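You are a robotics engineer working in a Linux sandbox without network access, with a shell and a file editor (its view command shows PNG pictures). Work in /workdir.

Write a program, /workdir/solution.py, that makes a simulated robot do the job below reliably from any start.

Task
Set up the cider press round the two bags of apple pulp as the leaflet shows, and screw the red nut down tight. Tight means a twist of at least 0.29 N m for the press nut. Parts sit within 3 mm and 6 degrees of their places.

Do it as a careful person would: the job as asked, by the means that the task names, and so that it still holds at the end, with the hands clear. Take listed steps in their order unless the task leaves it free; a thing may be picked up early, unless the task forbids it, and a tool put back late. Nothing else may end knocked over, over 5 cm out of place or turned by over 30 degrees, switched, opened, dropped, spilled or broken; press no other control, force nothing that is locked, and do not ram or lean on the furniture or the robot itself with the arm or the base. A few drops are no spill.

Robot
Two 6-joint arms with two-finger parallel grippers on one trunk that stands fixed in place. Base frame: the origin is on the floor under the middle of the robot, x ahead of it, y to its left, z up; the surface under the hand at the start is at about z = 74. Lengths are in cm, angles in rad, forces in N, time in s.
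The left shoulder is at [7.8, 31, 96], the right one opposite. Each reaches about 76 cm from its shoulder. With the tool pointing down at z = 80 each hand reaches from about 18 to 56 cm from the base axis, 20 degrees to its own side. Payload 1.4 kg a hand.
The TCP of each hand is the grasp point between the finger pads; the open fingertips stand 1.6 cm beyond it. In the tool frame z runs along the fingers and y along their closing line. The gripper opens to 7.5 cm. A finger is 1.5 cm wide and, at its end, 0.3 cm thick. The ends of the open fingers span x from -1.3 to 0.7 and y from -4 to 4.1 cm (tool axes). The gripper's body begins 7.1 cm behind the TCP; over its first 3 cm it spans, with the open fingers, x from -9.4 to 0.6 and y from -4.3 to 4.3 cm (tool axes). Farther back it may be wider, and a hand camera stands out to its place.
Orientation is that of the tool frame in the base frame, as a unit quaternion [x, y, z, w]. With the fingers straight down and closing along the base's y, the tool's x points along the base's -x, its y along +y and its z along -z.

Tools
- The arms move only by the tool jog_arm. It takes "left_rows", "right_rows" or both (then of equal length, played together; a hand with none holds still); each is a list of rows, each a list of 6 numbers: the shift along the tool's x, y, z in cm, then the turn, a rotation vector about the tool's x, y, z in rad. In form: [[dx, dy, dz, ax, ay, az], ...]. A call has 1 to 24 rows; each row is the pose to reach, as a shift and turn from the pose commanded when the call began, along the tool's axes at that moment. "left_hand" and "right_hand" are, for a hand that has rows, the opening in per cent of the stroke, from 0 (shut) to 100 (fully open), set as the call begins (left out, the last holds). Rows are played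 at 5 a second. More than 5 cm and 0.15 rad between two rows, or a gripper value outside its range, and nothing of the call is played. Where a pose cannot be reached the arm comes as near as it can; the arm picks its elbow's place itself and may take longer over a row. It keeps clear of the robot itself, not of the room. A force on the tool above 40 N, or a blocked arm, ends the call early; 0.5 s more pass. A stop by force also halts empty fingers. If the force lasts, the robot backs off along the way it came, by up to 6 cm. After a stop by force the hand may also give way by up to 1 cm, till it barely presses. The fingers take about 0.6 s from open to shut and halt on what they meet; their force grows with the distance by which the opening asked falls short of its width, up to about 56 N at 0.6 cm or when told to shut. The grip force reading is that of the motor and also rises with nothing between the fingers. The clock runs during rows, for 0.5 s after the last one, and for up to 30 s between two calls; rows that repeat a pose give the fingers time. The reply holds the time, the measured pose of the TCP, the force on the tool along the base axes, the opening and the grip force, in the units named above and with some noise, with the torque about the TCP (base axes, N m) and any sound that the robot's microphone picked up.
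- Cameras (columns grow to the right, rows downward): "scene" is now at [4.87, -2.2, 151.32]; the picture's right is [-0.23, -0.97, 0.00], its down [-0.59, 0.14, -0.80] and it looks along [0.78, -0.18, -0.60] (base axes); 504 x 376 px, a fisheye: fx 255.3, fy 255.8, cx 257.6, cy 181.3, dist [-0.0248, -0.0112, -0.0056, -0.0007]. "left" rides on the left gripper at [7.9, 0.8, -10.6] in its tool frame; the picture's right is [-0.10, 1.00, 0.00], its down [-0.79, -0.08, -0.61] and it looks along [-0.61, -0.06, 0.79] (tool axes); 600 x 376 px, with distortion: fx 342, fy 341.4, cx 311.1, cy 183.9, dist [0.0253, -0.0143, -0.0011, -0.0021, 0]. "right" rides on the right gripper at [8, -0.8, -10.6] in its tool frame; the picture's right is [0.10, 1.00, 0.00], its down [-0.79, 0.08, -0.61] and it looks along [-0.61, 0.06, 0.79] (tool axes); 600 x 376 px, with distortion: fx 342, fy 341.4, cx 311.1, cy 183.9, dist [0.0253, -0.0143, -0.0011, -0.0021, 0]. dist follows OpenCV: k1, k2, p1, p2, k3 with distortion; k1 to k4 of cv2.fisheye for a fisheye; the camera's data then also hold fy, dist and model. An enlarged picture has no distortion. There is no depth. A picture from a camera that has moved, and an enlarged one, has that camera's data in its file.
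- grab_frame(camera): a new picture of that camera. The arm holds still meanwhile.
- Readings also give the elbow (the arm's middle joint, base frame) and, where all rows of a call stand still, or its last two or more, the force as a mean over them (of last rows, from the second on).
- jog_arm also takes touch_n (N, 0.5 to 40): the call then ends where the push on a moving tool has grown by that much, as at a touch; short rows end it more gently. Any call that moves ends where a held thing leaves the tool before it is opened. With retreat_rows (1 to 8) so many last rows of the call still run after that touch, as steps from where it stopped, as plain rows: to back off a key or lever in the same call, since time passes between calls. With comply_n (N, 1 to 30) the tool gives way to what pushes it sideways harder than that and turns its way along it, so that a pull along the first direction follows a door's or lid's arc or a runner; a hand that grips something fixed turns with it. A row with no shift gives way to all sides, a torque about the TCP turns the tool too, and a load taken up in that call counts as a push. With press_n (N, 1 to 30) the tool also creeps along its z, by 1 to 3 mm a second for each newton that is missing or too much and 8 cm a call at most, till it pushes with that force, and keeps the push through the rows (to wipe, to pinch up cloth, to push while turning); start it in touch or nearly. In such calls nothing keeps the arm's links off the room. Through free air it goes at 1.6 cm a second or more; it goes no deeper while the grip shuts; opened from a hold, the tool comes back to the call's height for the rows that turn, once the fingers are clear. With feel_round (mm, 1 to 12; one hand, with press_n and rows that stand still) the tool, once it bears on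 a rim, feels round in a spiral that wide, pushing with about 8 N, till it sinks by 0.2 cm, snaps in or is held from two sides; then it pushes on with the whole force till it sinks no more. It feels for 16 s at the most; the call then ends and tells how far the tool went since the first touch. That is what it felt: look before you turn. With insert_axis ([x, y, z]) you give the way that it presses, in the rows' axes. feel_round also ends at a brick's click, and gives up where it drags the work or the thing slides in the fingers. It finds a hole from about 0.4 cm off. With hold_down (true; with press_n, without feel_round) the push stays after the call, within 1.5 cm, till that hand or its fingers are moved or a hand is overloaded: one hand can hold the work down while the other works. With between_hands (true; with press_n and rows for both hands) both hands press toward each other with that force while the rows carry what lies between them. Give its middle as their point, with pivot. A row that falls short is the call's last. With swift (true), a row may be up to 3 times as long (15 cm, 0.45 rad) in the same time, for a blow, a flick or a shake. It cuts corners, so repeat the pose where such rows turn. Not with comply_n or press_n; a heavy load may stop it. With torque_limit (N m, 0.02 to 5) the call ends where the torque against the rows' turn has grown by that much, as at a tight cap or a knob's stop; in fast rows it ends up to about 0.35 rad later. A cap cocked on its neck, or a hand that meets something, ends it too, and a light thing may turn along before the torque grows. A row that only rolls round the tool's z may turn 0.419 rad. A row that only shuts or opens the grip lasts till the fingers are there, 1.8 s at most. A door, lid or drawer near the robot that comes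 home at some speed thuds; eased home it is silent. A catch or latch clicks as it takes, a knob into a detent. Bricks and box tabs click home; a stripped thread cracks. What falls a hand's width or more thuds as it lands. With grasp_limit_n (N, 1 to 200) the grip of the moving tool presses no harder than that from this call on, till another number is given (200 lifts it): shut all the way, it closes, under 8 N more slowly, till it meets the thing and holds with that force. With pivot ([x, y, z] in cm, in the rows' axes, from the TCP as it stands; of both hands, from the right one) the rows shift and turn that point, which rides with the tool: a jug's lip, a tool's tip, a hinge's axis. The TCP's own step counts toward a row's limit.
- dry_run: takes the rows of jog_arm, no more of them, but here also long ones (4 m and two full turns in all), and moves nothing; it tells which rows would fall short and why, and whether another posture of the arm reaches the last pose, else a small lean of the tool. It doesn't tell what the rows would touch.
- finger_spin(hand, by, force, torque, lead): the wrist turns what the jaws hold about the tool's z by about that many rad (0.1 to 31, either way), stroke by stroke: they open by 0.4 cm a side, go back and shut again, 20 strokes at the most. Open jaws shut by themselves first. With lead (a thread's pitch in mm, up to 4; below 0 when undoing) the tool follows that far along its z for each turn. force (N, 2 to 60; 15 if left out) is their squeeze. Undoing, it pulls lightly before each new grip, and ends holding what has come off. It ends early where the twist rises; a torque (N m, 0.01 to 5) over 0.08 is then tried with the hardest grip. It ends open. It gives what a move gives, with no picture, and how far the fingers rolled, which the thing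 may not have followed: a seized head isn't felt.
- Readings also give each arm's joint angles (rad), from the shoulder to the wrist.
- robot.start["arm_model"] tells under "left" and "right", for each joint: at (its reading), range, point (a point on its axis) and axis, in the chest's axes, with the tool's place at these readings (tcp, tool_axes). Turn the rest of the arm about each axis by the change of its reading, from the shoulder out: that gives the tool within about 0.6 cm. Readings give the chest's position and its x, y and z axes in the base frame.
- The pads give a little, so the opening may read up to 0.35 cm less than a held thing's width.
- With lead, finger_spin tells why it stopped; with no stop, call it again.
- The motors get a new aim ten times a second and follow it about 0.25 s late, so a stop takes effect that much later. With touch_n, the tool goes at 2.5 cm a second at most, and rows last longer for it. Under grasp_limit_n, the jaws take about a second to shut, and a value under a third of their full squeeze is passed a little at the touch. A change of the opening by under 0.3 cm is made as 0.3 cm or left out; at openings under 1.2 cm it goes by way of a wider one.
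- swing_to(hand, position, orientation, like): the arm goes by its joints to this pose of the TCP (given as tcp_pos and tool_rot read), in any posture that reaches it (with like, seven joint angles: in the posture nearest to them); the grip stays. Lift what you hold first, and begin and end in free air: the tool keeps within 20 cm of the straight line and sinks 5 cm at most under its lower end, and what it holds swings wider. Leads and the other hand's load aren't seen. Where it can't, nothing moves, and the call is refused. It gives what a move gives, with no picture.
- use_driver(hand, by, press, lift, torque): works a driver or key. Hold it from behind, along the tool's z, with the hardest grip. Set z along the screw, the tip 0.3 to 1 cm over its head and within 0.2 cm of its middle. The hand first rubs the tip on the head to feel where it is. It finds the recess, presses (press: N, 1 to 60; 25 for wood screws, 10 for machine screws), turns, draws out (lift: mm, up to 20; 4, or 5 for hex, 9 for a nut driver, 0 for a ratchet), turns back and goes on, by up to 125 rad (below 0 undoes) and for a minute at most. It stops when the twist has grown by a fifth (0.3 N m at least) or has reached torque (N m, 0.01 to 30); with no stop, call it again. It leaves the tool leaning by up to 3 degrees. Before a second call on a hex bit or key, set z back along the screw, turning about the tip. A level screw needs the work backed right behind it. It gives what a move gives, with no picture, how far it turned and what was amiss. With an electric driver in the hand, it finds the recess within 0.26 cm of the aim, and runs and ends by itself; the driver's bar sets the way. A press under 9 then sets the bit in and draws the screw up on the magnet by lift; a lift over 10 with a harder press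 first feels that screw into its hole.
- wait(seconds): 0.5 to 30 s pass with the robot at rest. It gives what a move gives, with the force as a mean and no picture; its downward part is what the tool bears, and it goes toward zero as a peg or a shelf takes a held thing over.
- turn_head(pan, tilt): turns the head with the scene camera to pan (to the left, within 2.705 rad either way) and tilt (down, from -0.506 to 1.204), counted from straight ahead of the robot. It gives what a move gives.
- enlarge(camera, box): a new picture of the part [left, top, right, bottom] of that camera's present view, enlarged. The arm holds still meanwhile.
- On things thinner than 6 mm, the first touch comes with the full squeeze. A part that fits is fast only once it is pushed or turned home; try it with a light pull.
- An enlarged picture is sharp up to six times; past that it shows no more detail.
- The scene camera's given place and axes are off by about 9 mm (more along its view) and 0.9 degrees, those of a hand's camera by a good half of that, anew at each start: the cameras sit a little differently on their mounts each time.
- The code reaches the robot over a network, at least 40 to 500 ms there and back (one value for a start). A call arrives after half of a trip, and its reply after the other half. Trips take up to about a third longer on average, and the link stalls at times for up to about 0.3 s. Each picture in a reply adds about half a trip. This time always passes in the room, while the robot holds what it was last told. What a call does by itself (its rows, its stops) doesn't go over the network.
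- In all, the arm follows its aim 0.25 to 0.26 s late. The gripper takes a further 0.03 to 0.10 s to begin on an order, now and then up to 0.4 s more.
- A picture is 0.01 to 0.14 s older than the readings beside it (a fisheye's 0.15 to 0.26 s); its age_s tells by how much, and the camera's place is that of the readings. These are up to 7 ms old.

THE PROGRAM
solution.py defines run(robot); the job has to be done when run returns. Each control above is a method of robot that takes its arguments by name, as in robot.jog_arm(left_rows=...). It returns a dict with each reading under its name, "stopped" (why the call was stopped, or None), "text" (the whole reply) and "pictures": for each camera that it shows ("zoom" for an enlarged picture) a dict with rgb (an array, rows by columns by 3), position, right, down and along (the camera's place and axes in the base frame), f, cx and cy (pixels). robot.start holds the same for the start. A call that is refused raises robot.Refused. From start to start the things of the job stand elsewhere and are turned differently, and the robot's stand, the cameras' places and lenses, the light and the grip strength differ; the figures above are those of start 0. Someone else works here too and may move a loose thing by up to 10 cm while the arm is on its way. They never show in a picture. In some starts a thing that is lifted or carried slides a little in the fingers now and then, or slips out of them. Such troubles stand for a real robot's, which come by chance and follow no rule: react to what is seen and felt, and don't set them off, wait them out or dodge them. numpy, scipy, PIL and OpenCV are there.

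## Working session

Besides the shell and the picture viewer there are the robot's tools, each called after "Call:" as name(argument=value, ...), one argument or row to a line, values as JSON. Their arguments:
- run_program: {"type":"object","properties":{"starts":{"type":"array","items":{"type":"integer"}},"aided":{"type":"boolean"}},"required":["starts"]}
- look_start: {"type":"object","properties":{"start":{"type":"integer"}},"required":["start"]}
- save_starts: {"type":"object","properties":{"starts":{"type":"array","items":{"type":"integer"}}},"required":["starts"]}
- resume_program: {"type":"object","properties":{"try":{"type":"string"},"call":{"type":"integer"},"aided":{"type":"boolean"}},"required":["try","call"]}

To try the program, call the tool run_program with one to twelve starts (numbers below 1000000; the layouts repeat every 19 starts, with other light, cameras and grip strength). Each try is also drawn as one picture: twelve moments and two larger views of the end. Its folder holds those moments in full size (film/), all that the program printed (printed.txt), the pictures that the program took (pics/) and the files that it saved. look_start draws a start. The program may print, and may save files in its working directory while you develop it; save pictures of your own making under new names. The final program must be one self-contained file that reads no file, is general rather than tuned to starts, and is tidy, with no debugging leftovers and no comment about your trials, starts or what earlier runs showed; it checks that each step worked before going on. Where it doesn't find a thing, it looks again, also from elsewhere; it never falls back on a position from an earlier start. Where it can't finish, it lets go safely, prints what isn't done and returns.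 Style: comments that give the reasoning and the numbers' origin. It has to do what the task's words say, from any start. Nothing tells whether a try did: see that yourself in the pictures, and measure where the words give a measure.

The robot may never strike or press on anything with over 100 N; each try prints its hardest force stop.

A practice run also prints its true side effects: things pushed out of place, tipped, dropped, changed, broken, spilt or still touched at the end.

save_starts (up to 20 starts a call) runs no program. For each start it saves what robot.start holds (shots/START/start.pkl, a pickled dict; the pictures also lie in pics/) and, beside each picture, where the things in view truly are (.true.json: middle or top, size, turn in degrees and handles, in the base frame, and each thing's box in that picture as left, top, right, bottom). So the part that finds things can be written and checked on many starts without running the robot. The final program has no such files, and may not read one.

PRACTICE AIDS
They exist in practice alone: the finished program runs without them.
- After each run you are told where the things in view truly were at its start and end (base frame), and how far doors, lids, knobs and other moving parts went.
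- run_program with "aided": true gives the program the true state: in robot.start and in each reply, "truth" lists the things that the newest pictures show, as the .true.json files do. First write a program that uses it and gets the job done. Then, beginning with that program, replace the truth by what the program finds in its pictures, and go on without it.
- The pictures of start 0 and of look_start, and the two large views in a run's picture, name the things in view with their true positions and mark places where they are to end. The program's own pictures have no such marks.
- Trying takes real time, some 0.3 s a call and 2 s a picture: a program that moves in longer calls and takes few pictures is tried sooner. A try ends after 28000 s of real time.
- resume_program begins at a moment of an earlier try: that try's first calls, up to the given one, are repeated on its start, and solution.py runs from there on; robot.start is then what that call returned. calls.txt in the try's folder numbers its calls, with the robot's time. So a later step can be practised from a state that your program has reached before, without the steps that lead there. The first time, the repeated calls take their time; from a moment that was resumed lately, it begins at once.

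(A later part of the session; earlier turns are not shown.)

```bash
cd /workdir && cat src/a_geom.py src/b_view.py
```

```text
import functools
import itertools

import cv2
import numpy as np
from scipy.spatial import ConvexHull
from scipy.spatial.transform import Rotation

# --------------------------------------------------------------------------
# Poses: 4 x 4 matrices, lengths in cm
# --------------------------------------------------------------------------

EX, EY, EZ = np.eye(3)
rad = np.radians


def unit(v):
    v = np.asarray(v, float)
    return v / np.maximum(np.linalg.norm(v, axis=-1, keepdims=True), 1e-12)


def dot(a, b):
    return (a * b).sum(-1)


def rot(vector):
    shape = np.shape(vector)
    return Rotation.from_rotvec(np.reshape(vector, (-1, 3))).as_matrix().reshape(shape + (3,))


def rot_vector(R):
    return Rotation.from_matrix(R.reshape(-1, 3, 3)).as_rotvec().reshape(R.shape[:-1])


def pose(R=np.eye(3), p=(0, 0, 0)):
    """One pose, or a stack of them if R or p is a stack."""
    R, p = np.asarray(R, float), np.asarray(p, float)
    T = np.zeros(np.broadcast_shapes(R.shape[:-2], p.shape[:-1]) + (4, 4))
    T[..., :3, :3], T[..., :3, 3], T[..., 3, 3] = R, p, 1
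    return T


def shift(x=0.0, y=0.0, z=0.0):
    return pose(p=(x, y, z))


def turned(about_x=0.0, about_y=0.0, about_z=0.0):
    """A turn by a rotation vector in degrees."""
    return pose(rot(rad([about_x, about_y, about_z])))


def flat(x=0.0, y=0.0, z=0.0, yaw=0.0):
    return pose(rot(yaw * EZ), (x, y, z))


def inv(T):
    R = np.swapaxes(T[..., :3, :3], -1, -2)
    return pose(R, -(R @ T[..., :3, 3:])[..., 0])


def apply(T, points):
    return points @ np.swapaxes(T[..., :3, :3], -1, -2) + T[..., None, :3, 3]


def to_row(T):
    """A pose as shift and rotation vector, the form of a jog_arm row."""
    return np.concatenate([T[..., :3, 3], rot_vector(T[..., :3, :3])], -1)


def from_row(row):
    row = np.asarray(row, float)
    return pose(rot(row[..., 3:]), row[..., :3])


def between(A, B, fractions):
    """Poses on the straight way from A to B."""
    return A @ from_row(np.multiply.outer(fractions, to_row(inv(A) @ B)))


def gap(A, B):
    """Distance (cm) and angle (rad) between two poses."""
    row = to_row(inv(A) @ B)
    return np.linalg.norm(row[..., :3], axis=-1), np.linalg.norm(row[..., 3:], axis=-1)


def yaw_of(T):
    return np.arctan2(T[1, 0], T[0, 0])


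def tilt_of(T):
    return np.arccos(np.clip(T[2, 2], -1, 1))


def wrap(angle):
    return (angle + np.pi) % (2 * np.pi) - np.pi


# --------------------------------------------------------------------------
# Shapes: solids for sight lines and clearance, edges for matching pictures
# --------------------------------------------------------------------------

def in_box(points, low, high):
    """The indices of the points in a box; heights are tested first, as they rule out most."""
    near = np.flatnonzero(points[:, 2] < high[2])
    return near[((points[near] > low) & (points[near] < high)).all(1)]


class Solid:
    """Planes (normal . x <= offset), cut by a cylinder and bored by another, both about local z."""

    def __init__(self, normals, offsets, frame, bounds, outer=None, bore=None):
        self.normals, self.offsets = np.array(normals, float), np.array(offsets, float)
        self.to_local, self.outer, self.bore = inv(frame), outer, bore
        self.corners = apply(frame, np.array(list(itertools.product(*zip(*bounds)))))
        self.low, self.high = self.corners.min(0), self.corners.max(0)

    def distance(self, points):
        """Signed distance; exact for boxes and cylinders, too small off the corners of a hull."""
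        p = points @ self.to_local[:3, :3].T + self.to_local[:3, 3]
        d = self.normals @ p.T - self.offsets[:, None]
        if len(d) > 6:
            return d.max(0)
        if self.outer:
            d = np.vstack([d, np.hypot(p[:, 0], p[:, 1]) - self.outer])
        if self.bore:
            d = np.vstack([d, self.bore - np.hypot(p[:, 0], p[:, 1])])
        return np.sqrt((np.maximum(d, 0) ** 2).sum(0)) + np.minimum(d.max(0), 0)

    def entry(self, eye, rays):
        """The multiple of each ray at which it first meets the solid (inf: never)."""
        o = self.to_local[:3, :3] @ eye + self.to_local[:3, 3]
        v = rays @ self.to_local[:3, :3].T
        speed = self.normals @ v.T + 1e-12
        t = (self.offsets - self.normals @ o)[:, None] / speed
        near = np.where(speed < 0, t, 0).max(0).clip(0)
        far = np.where(speed > 0, t, np.inf).min(0)

        def cylinder(radius):
            a, b = v[:, 0] ** 2 + v[:, 1] ** 2 + 1e-12, v[:, :2] @ o[:2]
            half = np.sqrt(np.maximum(b * b - a * (o[:2] @ o[:2] - radius ** 2), 0))
            return (-b - half) / a, (-b + half) / a

        if self.outer:
            first, last = cylinder(self.outer)
            near, far = np.maximum(near, first), np.minimum(far, last)
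        if self.bore:
            first, last = cylinder(self.bore)
            near = np.where((near >= first) & (near < last), last, near)
        return np.where(near < far, near, np.inf)


class Shape:
    """A rigid thing, built up from boxes, cylinders and hulls.

    An edge sample holds a point, the edge's direction, the normals of the two faces
    that meet there, the radius to which it is rounded, and whether it shows as a
    crease too or only as an outline. A rounded edge's point lies on the rounding's
    axis, so that the side of a cylinder is just an edge with a large radius. Its shade
    tells whether the first face is known to be lighter (1) or darker (-1) than what adjoins it.
    """

    def __init__(self, spacing=0.3):
        self.spacing, self.shade = spacing, 0
        self.solids, self.samples, self.surface = [], [], []

    def _edge(self, frame, points, along, face_a, face_b, radius, crease):
        R, ones = frame[:3, :3], np.ones((len(points), 1))
        self.samples.append(np.hstack(
            [apply(frame, points)] + [ones * v @ R.T for v in (along, face_a, face_b)]
            + [ones * radius, ones * crease, ones * self.shade]))

    def _steps(self, length):
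        n = max(1, int(length / self.spacing + 0.613))
        return (np.arange(n)[:, None] + 0.5) / n

    def line(self, a, b, face_a, face_b, radius=0.0, crease=True, frame=np.eye(4)):
        a, b = np.array(a, float), np.array(b, float)
        points = a + (b - a) * self._steps(np.linalg.norm(b - a))
        self._edge(frame, points, unit(b - a), face_a, face_b, radius, crease)

    def arc(self, r, z, up, out=1, span=(0, 2 * np.pi), radius=0.0, crease=True, frame=np.eye(4)):
        """The rim between a flat face (up = +-1) and a round one (out = -1 for a bore)."""
        a = span[0] + (span[1] - span[0]) * self._steps(r * (span[1] - span[0]))
        radial = np.cos(a) * EX + np.sin(a) * EY
        points = radial * (r - out * radius) + (z - up * radius) * EZ
        self._edge(frame, points, np.cross(EZ, radial), up * EZ, out * radial, radius, crease)

    def sides(self, r, z0, z1, span=(0, 2 * np.pi), frame=np.eye(4)):
        """The outline of a cylinder's wall, in four sectors."""
        a = np.linspace(*span, 5)[:, None] + 1e-3
        radial = np.cos(a) * EX + np.sin(a) * EY
        for n0, n1 in zip(radial, radial[1:]):
            self.line(z0 * EZ, z1 * EZ, n0, n1, r, False, frame)

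    def box(self, low, high, radius=0.0, bore=None, frame=np.eye(4), edges="all"):
        low, high = np.array(low, float), np.array(high, float)
        self.solids.append(Solid(np.r_[np.eye(3), -np.eye(3)], np.r_[high, -low], frame, (low, high), bore=bore))
        middle, half = (low + high) / 2, (high - low) / 2 - radius
        for k, si, sj in itertools.product(range(3), (-1, 1), (-1, 1)):
            along, ni, nj = np.eye(3)[k], si * np.eye(3)[k - 1], sj * np.eye(3)[k - 2]
            if edges == "all" or (edges == "top" and (ni + nj)[2] > 0):
                point = middle + (ni + nj) * half
                self.line(point - along * half, point + along * half, ni, nj, radius, True, frame)
        if bore:
            self.arc(bore, high[2], 1, -1, frame=frame)
            self.arc(bore, low[2], -1, -1, frame=frame)
        return self

    def cylinder(self, r, z0, z1, bore=None, radius=0.0, frame=np.eye(4), rims=(-1, 1)):
        self.solids.append(Solid([EZ, -EZ], [z1, -z0], frame, ((-r, -r, z0), (r, r, z1)), r, bore))
        for up in rims:
            self.arc(r, z1 if up > 0 else z0, up, radius=radius, frame=frame)
            if bore:
                self.arc(bore, z1 if up > 0 else z0, up, -1, frame=frame)
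        if rims:
            self.sides(r, z0 + radius, z1 - radius, frame=frame)
        return self

    def half_disc(self, r, chord, z0, z1, frame=np.eye(4)):
        """The part of a cylinder beyond the plane y = chord."""
        self.solids.append(Solid([EZ, -EZ, -EY], [z1, -z0, -chord], frame, ((-r, chord, z0), (r, r, z1)), r))
        a = np.arcsin(chord / r)
        x = r * np.cos(a)
        for s, z in ((-1, z0), (1, z1)):
            self.arc(r, z, s, span=(a, np.pi - a), frame=frame)
            self.line((-x, chord, z), (x, chord, z), s * EZ, -EY, frame=frame)
            self.line((s * x, chord, z0), (s * x, chord, z1), -EY, (s * x / r, chord / r, 0), frame=frame)
        self.sides(r, z0, z1, (a, np.pi - a), frame)
        return self

    def hull(self, corners):
        hull = ConvexHull(np.reshape(corners, (-1, 3)))
        planes = np.unique(hull.equations.round(3), axis=0)
        self.solids.append(Solid(planes[:, :3], -planes[:, 3], np.eye(4), (hull.min_bound, hull.max_bound)))
        return self

    def loft(self, rings, creases=(), levels=None):
        """The edges of a skin over rings of corners, which follow each other along z.

        creases: the corners whose edges show as lines; levels: the rings that make edges.
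        """
        rings = np.array(rings, float)
        following = np.roll(rings, -1, axis=1)
        faces = unit(np.cross(following[1:] - rings[:-1], rings[1:] - following[:-1]))
        faces *= np.sign(dot(faces, rings[:-1] - rings[:-1].mean(1, keepdims=True)).sum())
        cap = np.ones_like(faces[:1]) * EZ * np.sign(rings[-1, 0, 2] - rings[0, 0, 2])
        capped = np.concatenate([-cap, faces, cap])
        for i, j in np.ndindex(rings.shape[:2]):
            if i < len(faces):
                self.line(rings[i, j], rings[i + 1, j], faces[i, j - 1], faces[i, j], crease=j in creases)
            if levels is None or i in levels:
                self.line(rings[i, j], following[i, j], capped[i, j], capped[i + 1, j], crease=False)
        return self

    def finish(self, reach):
        """reach: the radius about the origin within which the whole shape lies."""
        self.reach = reach
        self.corners = np.vstack([solid.corners for solid in self.solids])
        self.edges = np.vstack(self.samples) if self.samples else np.zeros((0, 15))
        return self

    def distance(self, points, within=np.inf):
        """Signed distance of each point, as far as it is under `within`."""
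        nearest = np.full(len(points), float(within))
        for solid in self.solids:
            near = in_box(points, solid.low - within, solid.high + within)
            nearest[near] = np.minimum(nearest[near], solid.distance(points[near]))
        return nearest

    def entry(self, eye, rays):
        hit = np.full(len(rays), np.inf)
        near = np.linalg.norm(np.cross(unit(rays), eye), axis=1) < self.reach
        if near.any():
            hit[near] = np.min([solid.entry(eye, rays[near]) for solid in self.solids], axis=0)
        return hit


class Node:
    """A frame in the tree of things: its pose in its parent's frame, and perhaps a shape.

    doubt: for a part, the spread within which its pose is known.
    quality: how well it explained the picture in which it was found, from 0 to 1.
    """

    def __init__(self, T, parent=None, shape=None, kind=None):
        self.T, self.parent, self.kind = T, parent, kind
        self.doubt, self.quality = None, 1.0
        self.shape = shape or (kind and kind.shape)

    @property
    def world(self):
        return self.T if self.parent is None else self.parent.world @ self.T

    def place(self, T):
        self.T = T if self.parent is None else inv(self.parent.world) @ T

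    def hang_on(self, parent):
        T, self.parent = self.world, parent
        self.place(T)

    def rides_on(self, other):
        return self is other or (self.parent is not None and self.parent.rides_on(other))


# --------------------------------------------------------------------------
# Pictures, and fitting shapes to the edges in them
# --------------------------------------------------------------------------

DIRECTIONS = 12     # edge directions told apart in the coarse search, 15 degrees each


def camera_pose(picture):
    axes = np.array([picture["right"], picture["down"], picture["along"]]).T
    return pose(Rotation.from_matrix(axes).as_matrix(), picture["position"])


def sample(image, uv):
    """Bilinear values of an image at pixel places of any shape."""
    places = uv.reshape(-1, 2).astype(np.float32)
    padded = np.resize(places, (len(places) // 1000 + 1, 1000, 2))   # remap limits each side's length
    values = cv2.remap(image, padded, None, cv2.INTER_LINEAR, borderMode=cv2.BORDER_REPLICATE)
    return values.reshape((-1,) + image.shape[2:])[:len(places)].reshape(uv.shape[:-1] + image.shape[2:])


class View:
    """A picture freed of distortion, with its edges, taken by the camera at a node."""

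    def __init__(self, picture, camera):
        self.camera = camera
        self.f = np.array([picture["f"], picture.get("fy", picture["f"])])
        self.centre = np.array([picture["cx"], picture["cy"]])
        rgb = picture["rgb"]
        if picture.get("model") == "radial":
            K = np.array([[self.f[0], 0, self.centre[0]], [0, self.f[1], self.centre[1]], [0, 0, 1]])
            maps = cv2.initUndistortRectifyMap(K, np.array(picture["dist"]), None, K,
                                               rgb.shape[1::-1], cv2.CV_32FC1)
            rgb = cv2.remap(rgb, *maps, cv2.INTER_CUBIC, borderMode=cv2.BORDER_REPLICATE)
        self.rgb, self.size = rgb, np.array(rgb.shape[1::-1])
        self.smooth = cv2.GaussianBlur(rgb.astype(np.float32), (0, 0), 0.9)
        self._find_edges()

    def _find_edges(self):
        # The root of the brightness evens out edges in light and in shadow. Colour
        # differences count double: they tell things apart, where shadows change only brightness.
        r, g, b = np.moveaxis(np.sqrt(self.smooth + 10), 2, 0)
        self.channels = np.dstack([(r + g + b) / 3, (r - b), (r + b) / 2 - g])
        self.dx = cv2.Scharr(self.channels, cv2.CV_32F, 1, 0) / 32
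        self.dy = cv2.Scharr(self.channels, cv2.CV_32F, 0, 1) / 32
        xx, yy, xy = dot(self.dx, self.dx), dot(self.dy, self.dy), dot(self.dx, self.dy)
        xx, yy, xy = (cv2.GaussianBlur(m, (0, 0), 0.7) for m in (xx, yy, xy))
        strength = np.sqrt(np.hypot(xx - yy, 2 * xy))
        angle = np.arctan2(2 * xy, xx - yy) / 2
        # Most of a picture is plain, so its lower quartile of gradients measures the grain.
        self.floor = max(0.05, 3.0 * float(np.percentile(strength, 25)))
        grid = np.dstack(np.meshgrid(*(np.arange(n, dtype=np.float32) for n in self.size)))
        step = np.dstack([np.cos(angle), np.sin(angle)])
        # On a mottled surface, such as the bags' cloth, an edge has to stand out from the mottling.
        mottling = cv2.medianBlur((40 * np.minimum(strength / self.floor, 1.5)).astype(np.uint8), 15) / 40
        ridge = strength > self.floor * np.maximum(1, 2.3 * mottling)
        for side in (-1, 1):
            ridge &= strength >= cv2.remap(strength, grid + side * step, None, cv2.INTER_LINEAR)
        self.ridge, self.angle = ridge, angle

    def distances(self):
        """For each edge direction, every pixel's distance to the nearest such edge."""
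        maps = []
        for k in range(DIRECTIONS):
            alike = np.cos(2 * (self.angle - k * np.pi / DIRECTIONS)) > np.cos(2 * rad(17))
            maps.append(cv2.distanceTransform((~(self.ridge & alike)).astype(np.uint8), cv2.DIST_L2, 3))
        return np.array(maps).ravel()

    def colours(self):
        """Coarse colour masks. They are taken relative to the table's wood, which cancels a colour cast."""
        r, g, b = np.moveaxis(np.log(self.smooth + 8), 2, 0)
        brown = (r - b > 0.35) & (r - 2 * g + b < 0.25) & (g > 4.2)
        r, g, b = (c - np.median(c[brown] if brown.any() else c) for c in (r, g, b))
        warmth, redness = r - b, r - 2 * g + b
        wood, light = (warmth > -0.33) & (redness < 0.3), (warmth > -0.72) | (g > 0.6)
        masks = dict(red=redness > 0.35, wood=wood, table=(np.abs(warmth) < 0.33) & (np.abs(redness) < 0.22),
                     oak=wood | ((warmth > -0.56) & (g > 0.35)),      # its tops are often overexposed
                     pale=light & (warmth < 0.15) & (g > -0.9), cloth=light & (warmth < -0.15) & (g > -1.2),
                     grey=(warmth < -0.35) & (g < 0.4))
        return {name: mask.ravel() for name, mask in masks.items()}

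    def pixel(self, uv):
        u, v = ((uv[..., k] + 0.5).astype(np.int32).clip(0, self.size[k] - 1) for k in (0, 1))
        return v * int(self.size[0]) + u

    def edge_distance(self, uv, normals):
        k = np.rint(np.arctan2(normals[..., 1], normals[..., 0]) * DIRECTIONS / np.pi).astype(int)
        return self.distances.take(k % DIRECTIONS * self.size.prod() + self.pixel(uv))

    def in_picture(self, p):
        """The pixels of points that are given in the camera's frame."""
        depth = np.maximum(p[..., 2], 0.5)
        return np.stack([p[..., k] / depth * float(self.f[k]) + float(self.centre[k]) for k in (0, 1)], -1)

    def project(self, points):
        return self.in_picture(apply(inv(self.camera.world), points))

    def rays(self, uv):
        xy = (uv - self.centre) / self.f
        return np.concatenate([xy, np.ones_like(xy[..., :1])], -1) @ self.camera.world[:3, :3].T

    def on_level(self, uv, z):
        """Where the sight lines through these pixels meet the level z."""
        eye, rays = self.camera.world[:3, 3], self.rays(uv)
        return eye + rays * ((z - eye[2]) / rays[..., 2:])

    def inside(self, uv, margin=3):
        return ((uv > margin) & (uv < self.size - 1 - margin)).all(-1)

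    def first_hit(self, rays, bodies):
        """For each ray, how far it gets, and which of the bodies stops it (-1: none)."""
        eye = self.camera.world[:3, 3]
        hits = [np.full(len(rays), 1e9)]
        for body in bodies:
            local = inv(body.world)
            hits.append(body.shape.entry(local[:3, :3] @ eye + local[:3, 3], rays @ local[:3, :3].T))
        return np.min(hits, axis=0), np.argmin(hits, axis=0) - 1


class Outline:
    """The edge samples of one body that show in one view."""

    def __init__(self, view, body, blockers, clip=True):
        self.view, self.body, self.blockers = view, body, blockers
        self.index = np.arange(len(body.shape.edges))
        keep = self.update() & (view.inside(self.uv) | (not clip))
        if body.kind and body.kind.sunk:
            keep &= self.points[:, 2] > body.kind.sunk * (abs(body.world[2, 2]) > 0.9)
        if keep.any():
            # The solids have sharp edges, which stand 0.41 radii proud of rounded ones. The test
            # is made outside them, so that no edge hides behind its own faces.
            proud = 0.05 + 0.45 * np.minimum(body.shape.edges[:, 12:13], 1.0)
            rays = (self.points + proud * self.outward - view.camera.world[:3, 3])[keep]
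            reach, _ = view.first_hit(rays, blockers)
            keep[keep] = reach > 1 - 0.1 / np.linalg.norm(rays, axis=1)
        self.index = self.index[keep]
        self.update()

    def update(self):
        """Projects the samples anew; returns which of them face the camera."""
        view, T, E = self.view, self.body.world, self.body.shape.edges[self.index]
        camera = view.camera.world
        axis = apply(T, E[:, :3])
        along, face_a, face_b = (E[:, k:k + 3] @ T[:3, :3].T for k in (3, 6, 9))
        sight = unit(axis - camera[:3, 3])
        radius = E[:, 12:13]
        lean = radius[:, 0] / np.linalg.norm(axis - camera[:3, 3], axis=1)
        front_a, front_b = dot(face_a, sight) < -lean, dot(face_b, sight) < -lean
        self.silhouette = front_a != front_b
        middle, across = unit(face_a + face_b), np.cross(along, sight)
        side = unit(across) * np.sign(dot(across, middle))[:, None]
        self.outward = np.where(self.silhouette[:, None], side, middle)
        self.points = axis + radius * self.outward
        p = apply(inv(camera), self.points)
        depth = np.maximum(p[:, 2:], 1e-3)
        self.uv = p[:, :2] / depth * view.f + view.centre
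        # slope: pixels moved for each cm that a point moves in the world
        self.slope = (camera[:3, :2].T - (p[:, :2] / depth)[..., None] * camera[:3, 2]) \
            * (view.f / depth)[..., None]
        tangent = unit(dot(self.slope, along[:, None]))
        self.normals = tangent[:, ::-1] * [1, -1]
        away = np.where(self.silhouette[:, None], side, face_b)
        self.normals *= np.where(dot(self.normals, dot(self.slope, away[:, None])) < 0, -1, 1)[:, None]
        self.shade = E[:, 14]
        seen = self.silhouette | (front_a & front_b & (E[:, 13] > 0))
        return seen & (p[:, 2] > 2) & (np.linalg.norm(across, axis=1) > 0.25)

    def motion(self, node):
        """Pixels that each sample moves for a small shift and turn of a node, in its own axes."""
        sign = int(self.body.rides_on(node)) - int(self.view.camera.rides_on(node))
        T = node.world
        lever = np.cross((self.points - T[:3, 3])[:, None], self.slope)
        return sign * np.concatenate([self.slope @ T[:3, :3], lever @ T[:3, :3]], -1)

    def match(self, window):
        """The offset (px) along each normal to the best edge within about `window`, and its weight."""
        view = self.view
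        steps = np.arange(-np.ceil(2 * window + 1), np.ceil(2 * window + 1) + 0.1, 0.5)
        uv = self.uv[:, None] + self.normals[:, None] * steps[:, None]
        dx, dy = sample(view.dx, uv), sample(view.dy, uv)
        nx, ny = self.normals[:, 0, None, None], self.normals[:, 1, None, None]
        rise = dx * nx + dy * ny
        across = np.linalg.norm(rise, axis=-1)
        along = np.linalg.norm(dx * ny - dy * nx, axis=-1)
        before, here, after = across[:, :-2], across[:, 1:-1], across[:, 2:]
        peak = (here >= before) & (here > after) & (here > view.floor) & (along[:, 1:-1] < 0.6 * here)
        # Shade is judged in green, in which steel and the red pan differ most.
        peak &= (rise[:, 1:-1, 0] - rise[:, 1:-1, 2] * 2 / 3) * self.shade[:, None] <= 0
        merit = peak * here / (here + 3 * view.floor) * np.exp(-0.5 * (steps[1:-1] / window) ** 2)
        rows, best = np.arange(len(uv)), merit.argmax(1)
        a, b, c = before[rows, best], here[rows, best], after[rows, best]
        offset = steps[1:-1][best] + 0.25 * ((a - c) / np.minimum(a - 2 * b + c, -1e-9)).clip(-1, 1)
        return offset, peak[rows, best] * b / (b + view.floor)

    def found(self):
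        """Which samples have an edge of the picture right on them."""
        if not len(self.index):
            return np.zeros(0, bool)
        scale = np.linalg.norm(self.slope, axis=-1).mean()
        within = 1.5 + min(1.5, scale * self.body.kind.uneven) if self.body.kind else 1.5
        offset, weight = self.match(within)
        return (weight > 0) & (np.abs(offset) < within)


def spread(shift_cm, turn_deg, T=np.eye(4), pivot=None):
    """A prior: how far a node may be off, along and about its own axes (one sigma).

    With the node's pose T in some frame given, the numbers are meant along that frame's
    axes instead, and with a pivot, the turns are about that point of the frame.
    """
    sigmas = np.r_[np.ones(3) * shift_cm, rad(np.ones(3) * turn_deg)]
    motions = np.eye(6)
    if pivot is not None:
        motions[:3, 3:] = np.cross(np.eye(3), T[:3, 3] - pivot).T
    return (np.kron(np.eye(2), T[:3, :3].T) @ motions * sigmas)[:, sigmas > 0]


def root(covariance):
    """The spread that has this covariance."""
    values, vectors = np.linalg.eigh(covariance)
    return (vectors * np.sqrt(values.clip(0)))[:, values > 1e-10]


def search(outlines, node, prior, tries=1500):
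    """Moves a node to where its outlines best lie on edges, anywhere within the prior.

    Random poses are scored, the best kept and varied, with ever less slack.
    """
    outlines = [o for o in outlines if len(o.index)]
    total = sum(len(o.index) for o in outlines)
    if total < 8:
        return
    rng = np.random.default_rng(0)
    thin = max(1, round(total / 250))
    motions = [(o.motion(node)[::thin] @ prior).astype(np.float32) for o in outlines]
    pixels = np.sqrt(np.mean(np.concatenate(motions) ** 2) * 2 * prior.shape[1])
    best, scale = np.zeros((1, prior.shape[1])), 1.2
    while True:
        slack = max(1.2, 0.22 * scale * pixels)
        tried = best[rng.integers(len(best), size=tries)] + scale * rng.normal(size=(tries, prior.shape[1]))
        tried = np.r_[best, tried].astype(np.float32)
        score = np.zeros(len(tried))
        for o, motion in zip(outlines, motions):
            uv = o.uv[::thin].astype(np.float32) + np.tensordot(tried, motion, (1, 2))
            score += (1 / (1 + (o.view.edge_distance(uv, o.normals[::thin]) / slack) ** 2)).sum(1)
        score = score * thin / total - 0.004 * (tried ** 2).sum(1)
        best = tried[np.argsort(-score)[:40]]
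        if scale * pixels < 1.5:
            break
        scale *= 0.62
    node.T = node.T @ from_row(prior @ best[0])
    for o in outlines:
        o.update()


def refine(outlines, priors, means=None, windows=(3.0, 2.0, 1.5, 1.2, 1.0)):
    """Least-squares fit of several nodes at once; returns each node's remaining covariance.

    priors maps a node to its spread, means to the pose about which that spread holds.
    """
    outlines = [o for o in outlines if len(o.index)]
    nodes = list(priors)
    ends = np.cumsum([priors[n].shape[1] for n in nodes])
    state = np.concatenate([np.linalg.pinv(priors[n]) @ to_row(inv((means or {}).get(n, n.T)) @ n.T)
                            for n in nodes])
    for window in windows:
        information, pull = np.eye(len(state)), -state
        for o in outlines:
            offset, weight = o.match(window)
            # Neighbouring samples share their errors, so each counts as if good to 1.5 px only.
            weight = weight / (1 + (offset / (0.7 * window)) ** 2) ** 2 / 1.5 ** 2
            J = np.hstack([dot(np.swapaxes(o.motion(n) @ priors[n], 1, 2), o.normals[:, None])
                           for n in nodes])
            information += J.T @ (J * weight[:, None])
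            pull += J.T @ (offset * weight)
        step = np.linalg.solve(information, pull)
        state = state + step
        for node, part in zip(nodes, np.split(step, ends[:-1])):
            node.T = node.T @ from_row(priors[node] @ part)
        for o in outlines:
            o.update()
    covariance = np.linalg.inv(information)
    return {n: priors[n] @ covariance[b - priors[n].shape[1]:b, b - priors[n].shape[1]:b] @ priors[n].T
            for n, b in zip(nodes, ends)}


def agreement(outlines):
    """The share of the samples that lie on an edge, and how many samples there are."""
    found = np.concatenate([o.found() for o in outlines] + [np.zeros(0, bool)])
    return (found.mean() if len(found) else 0.0), len(found)
```

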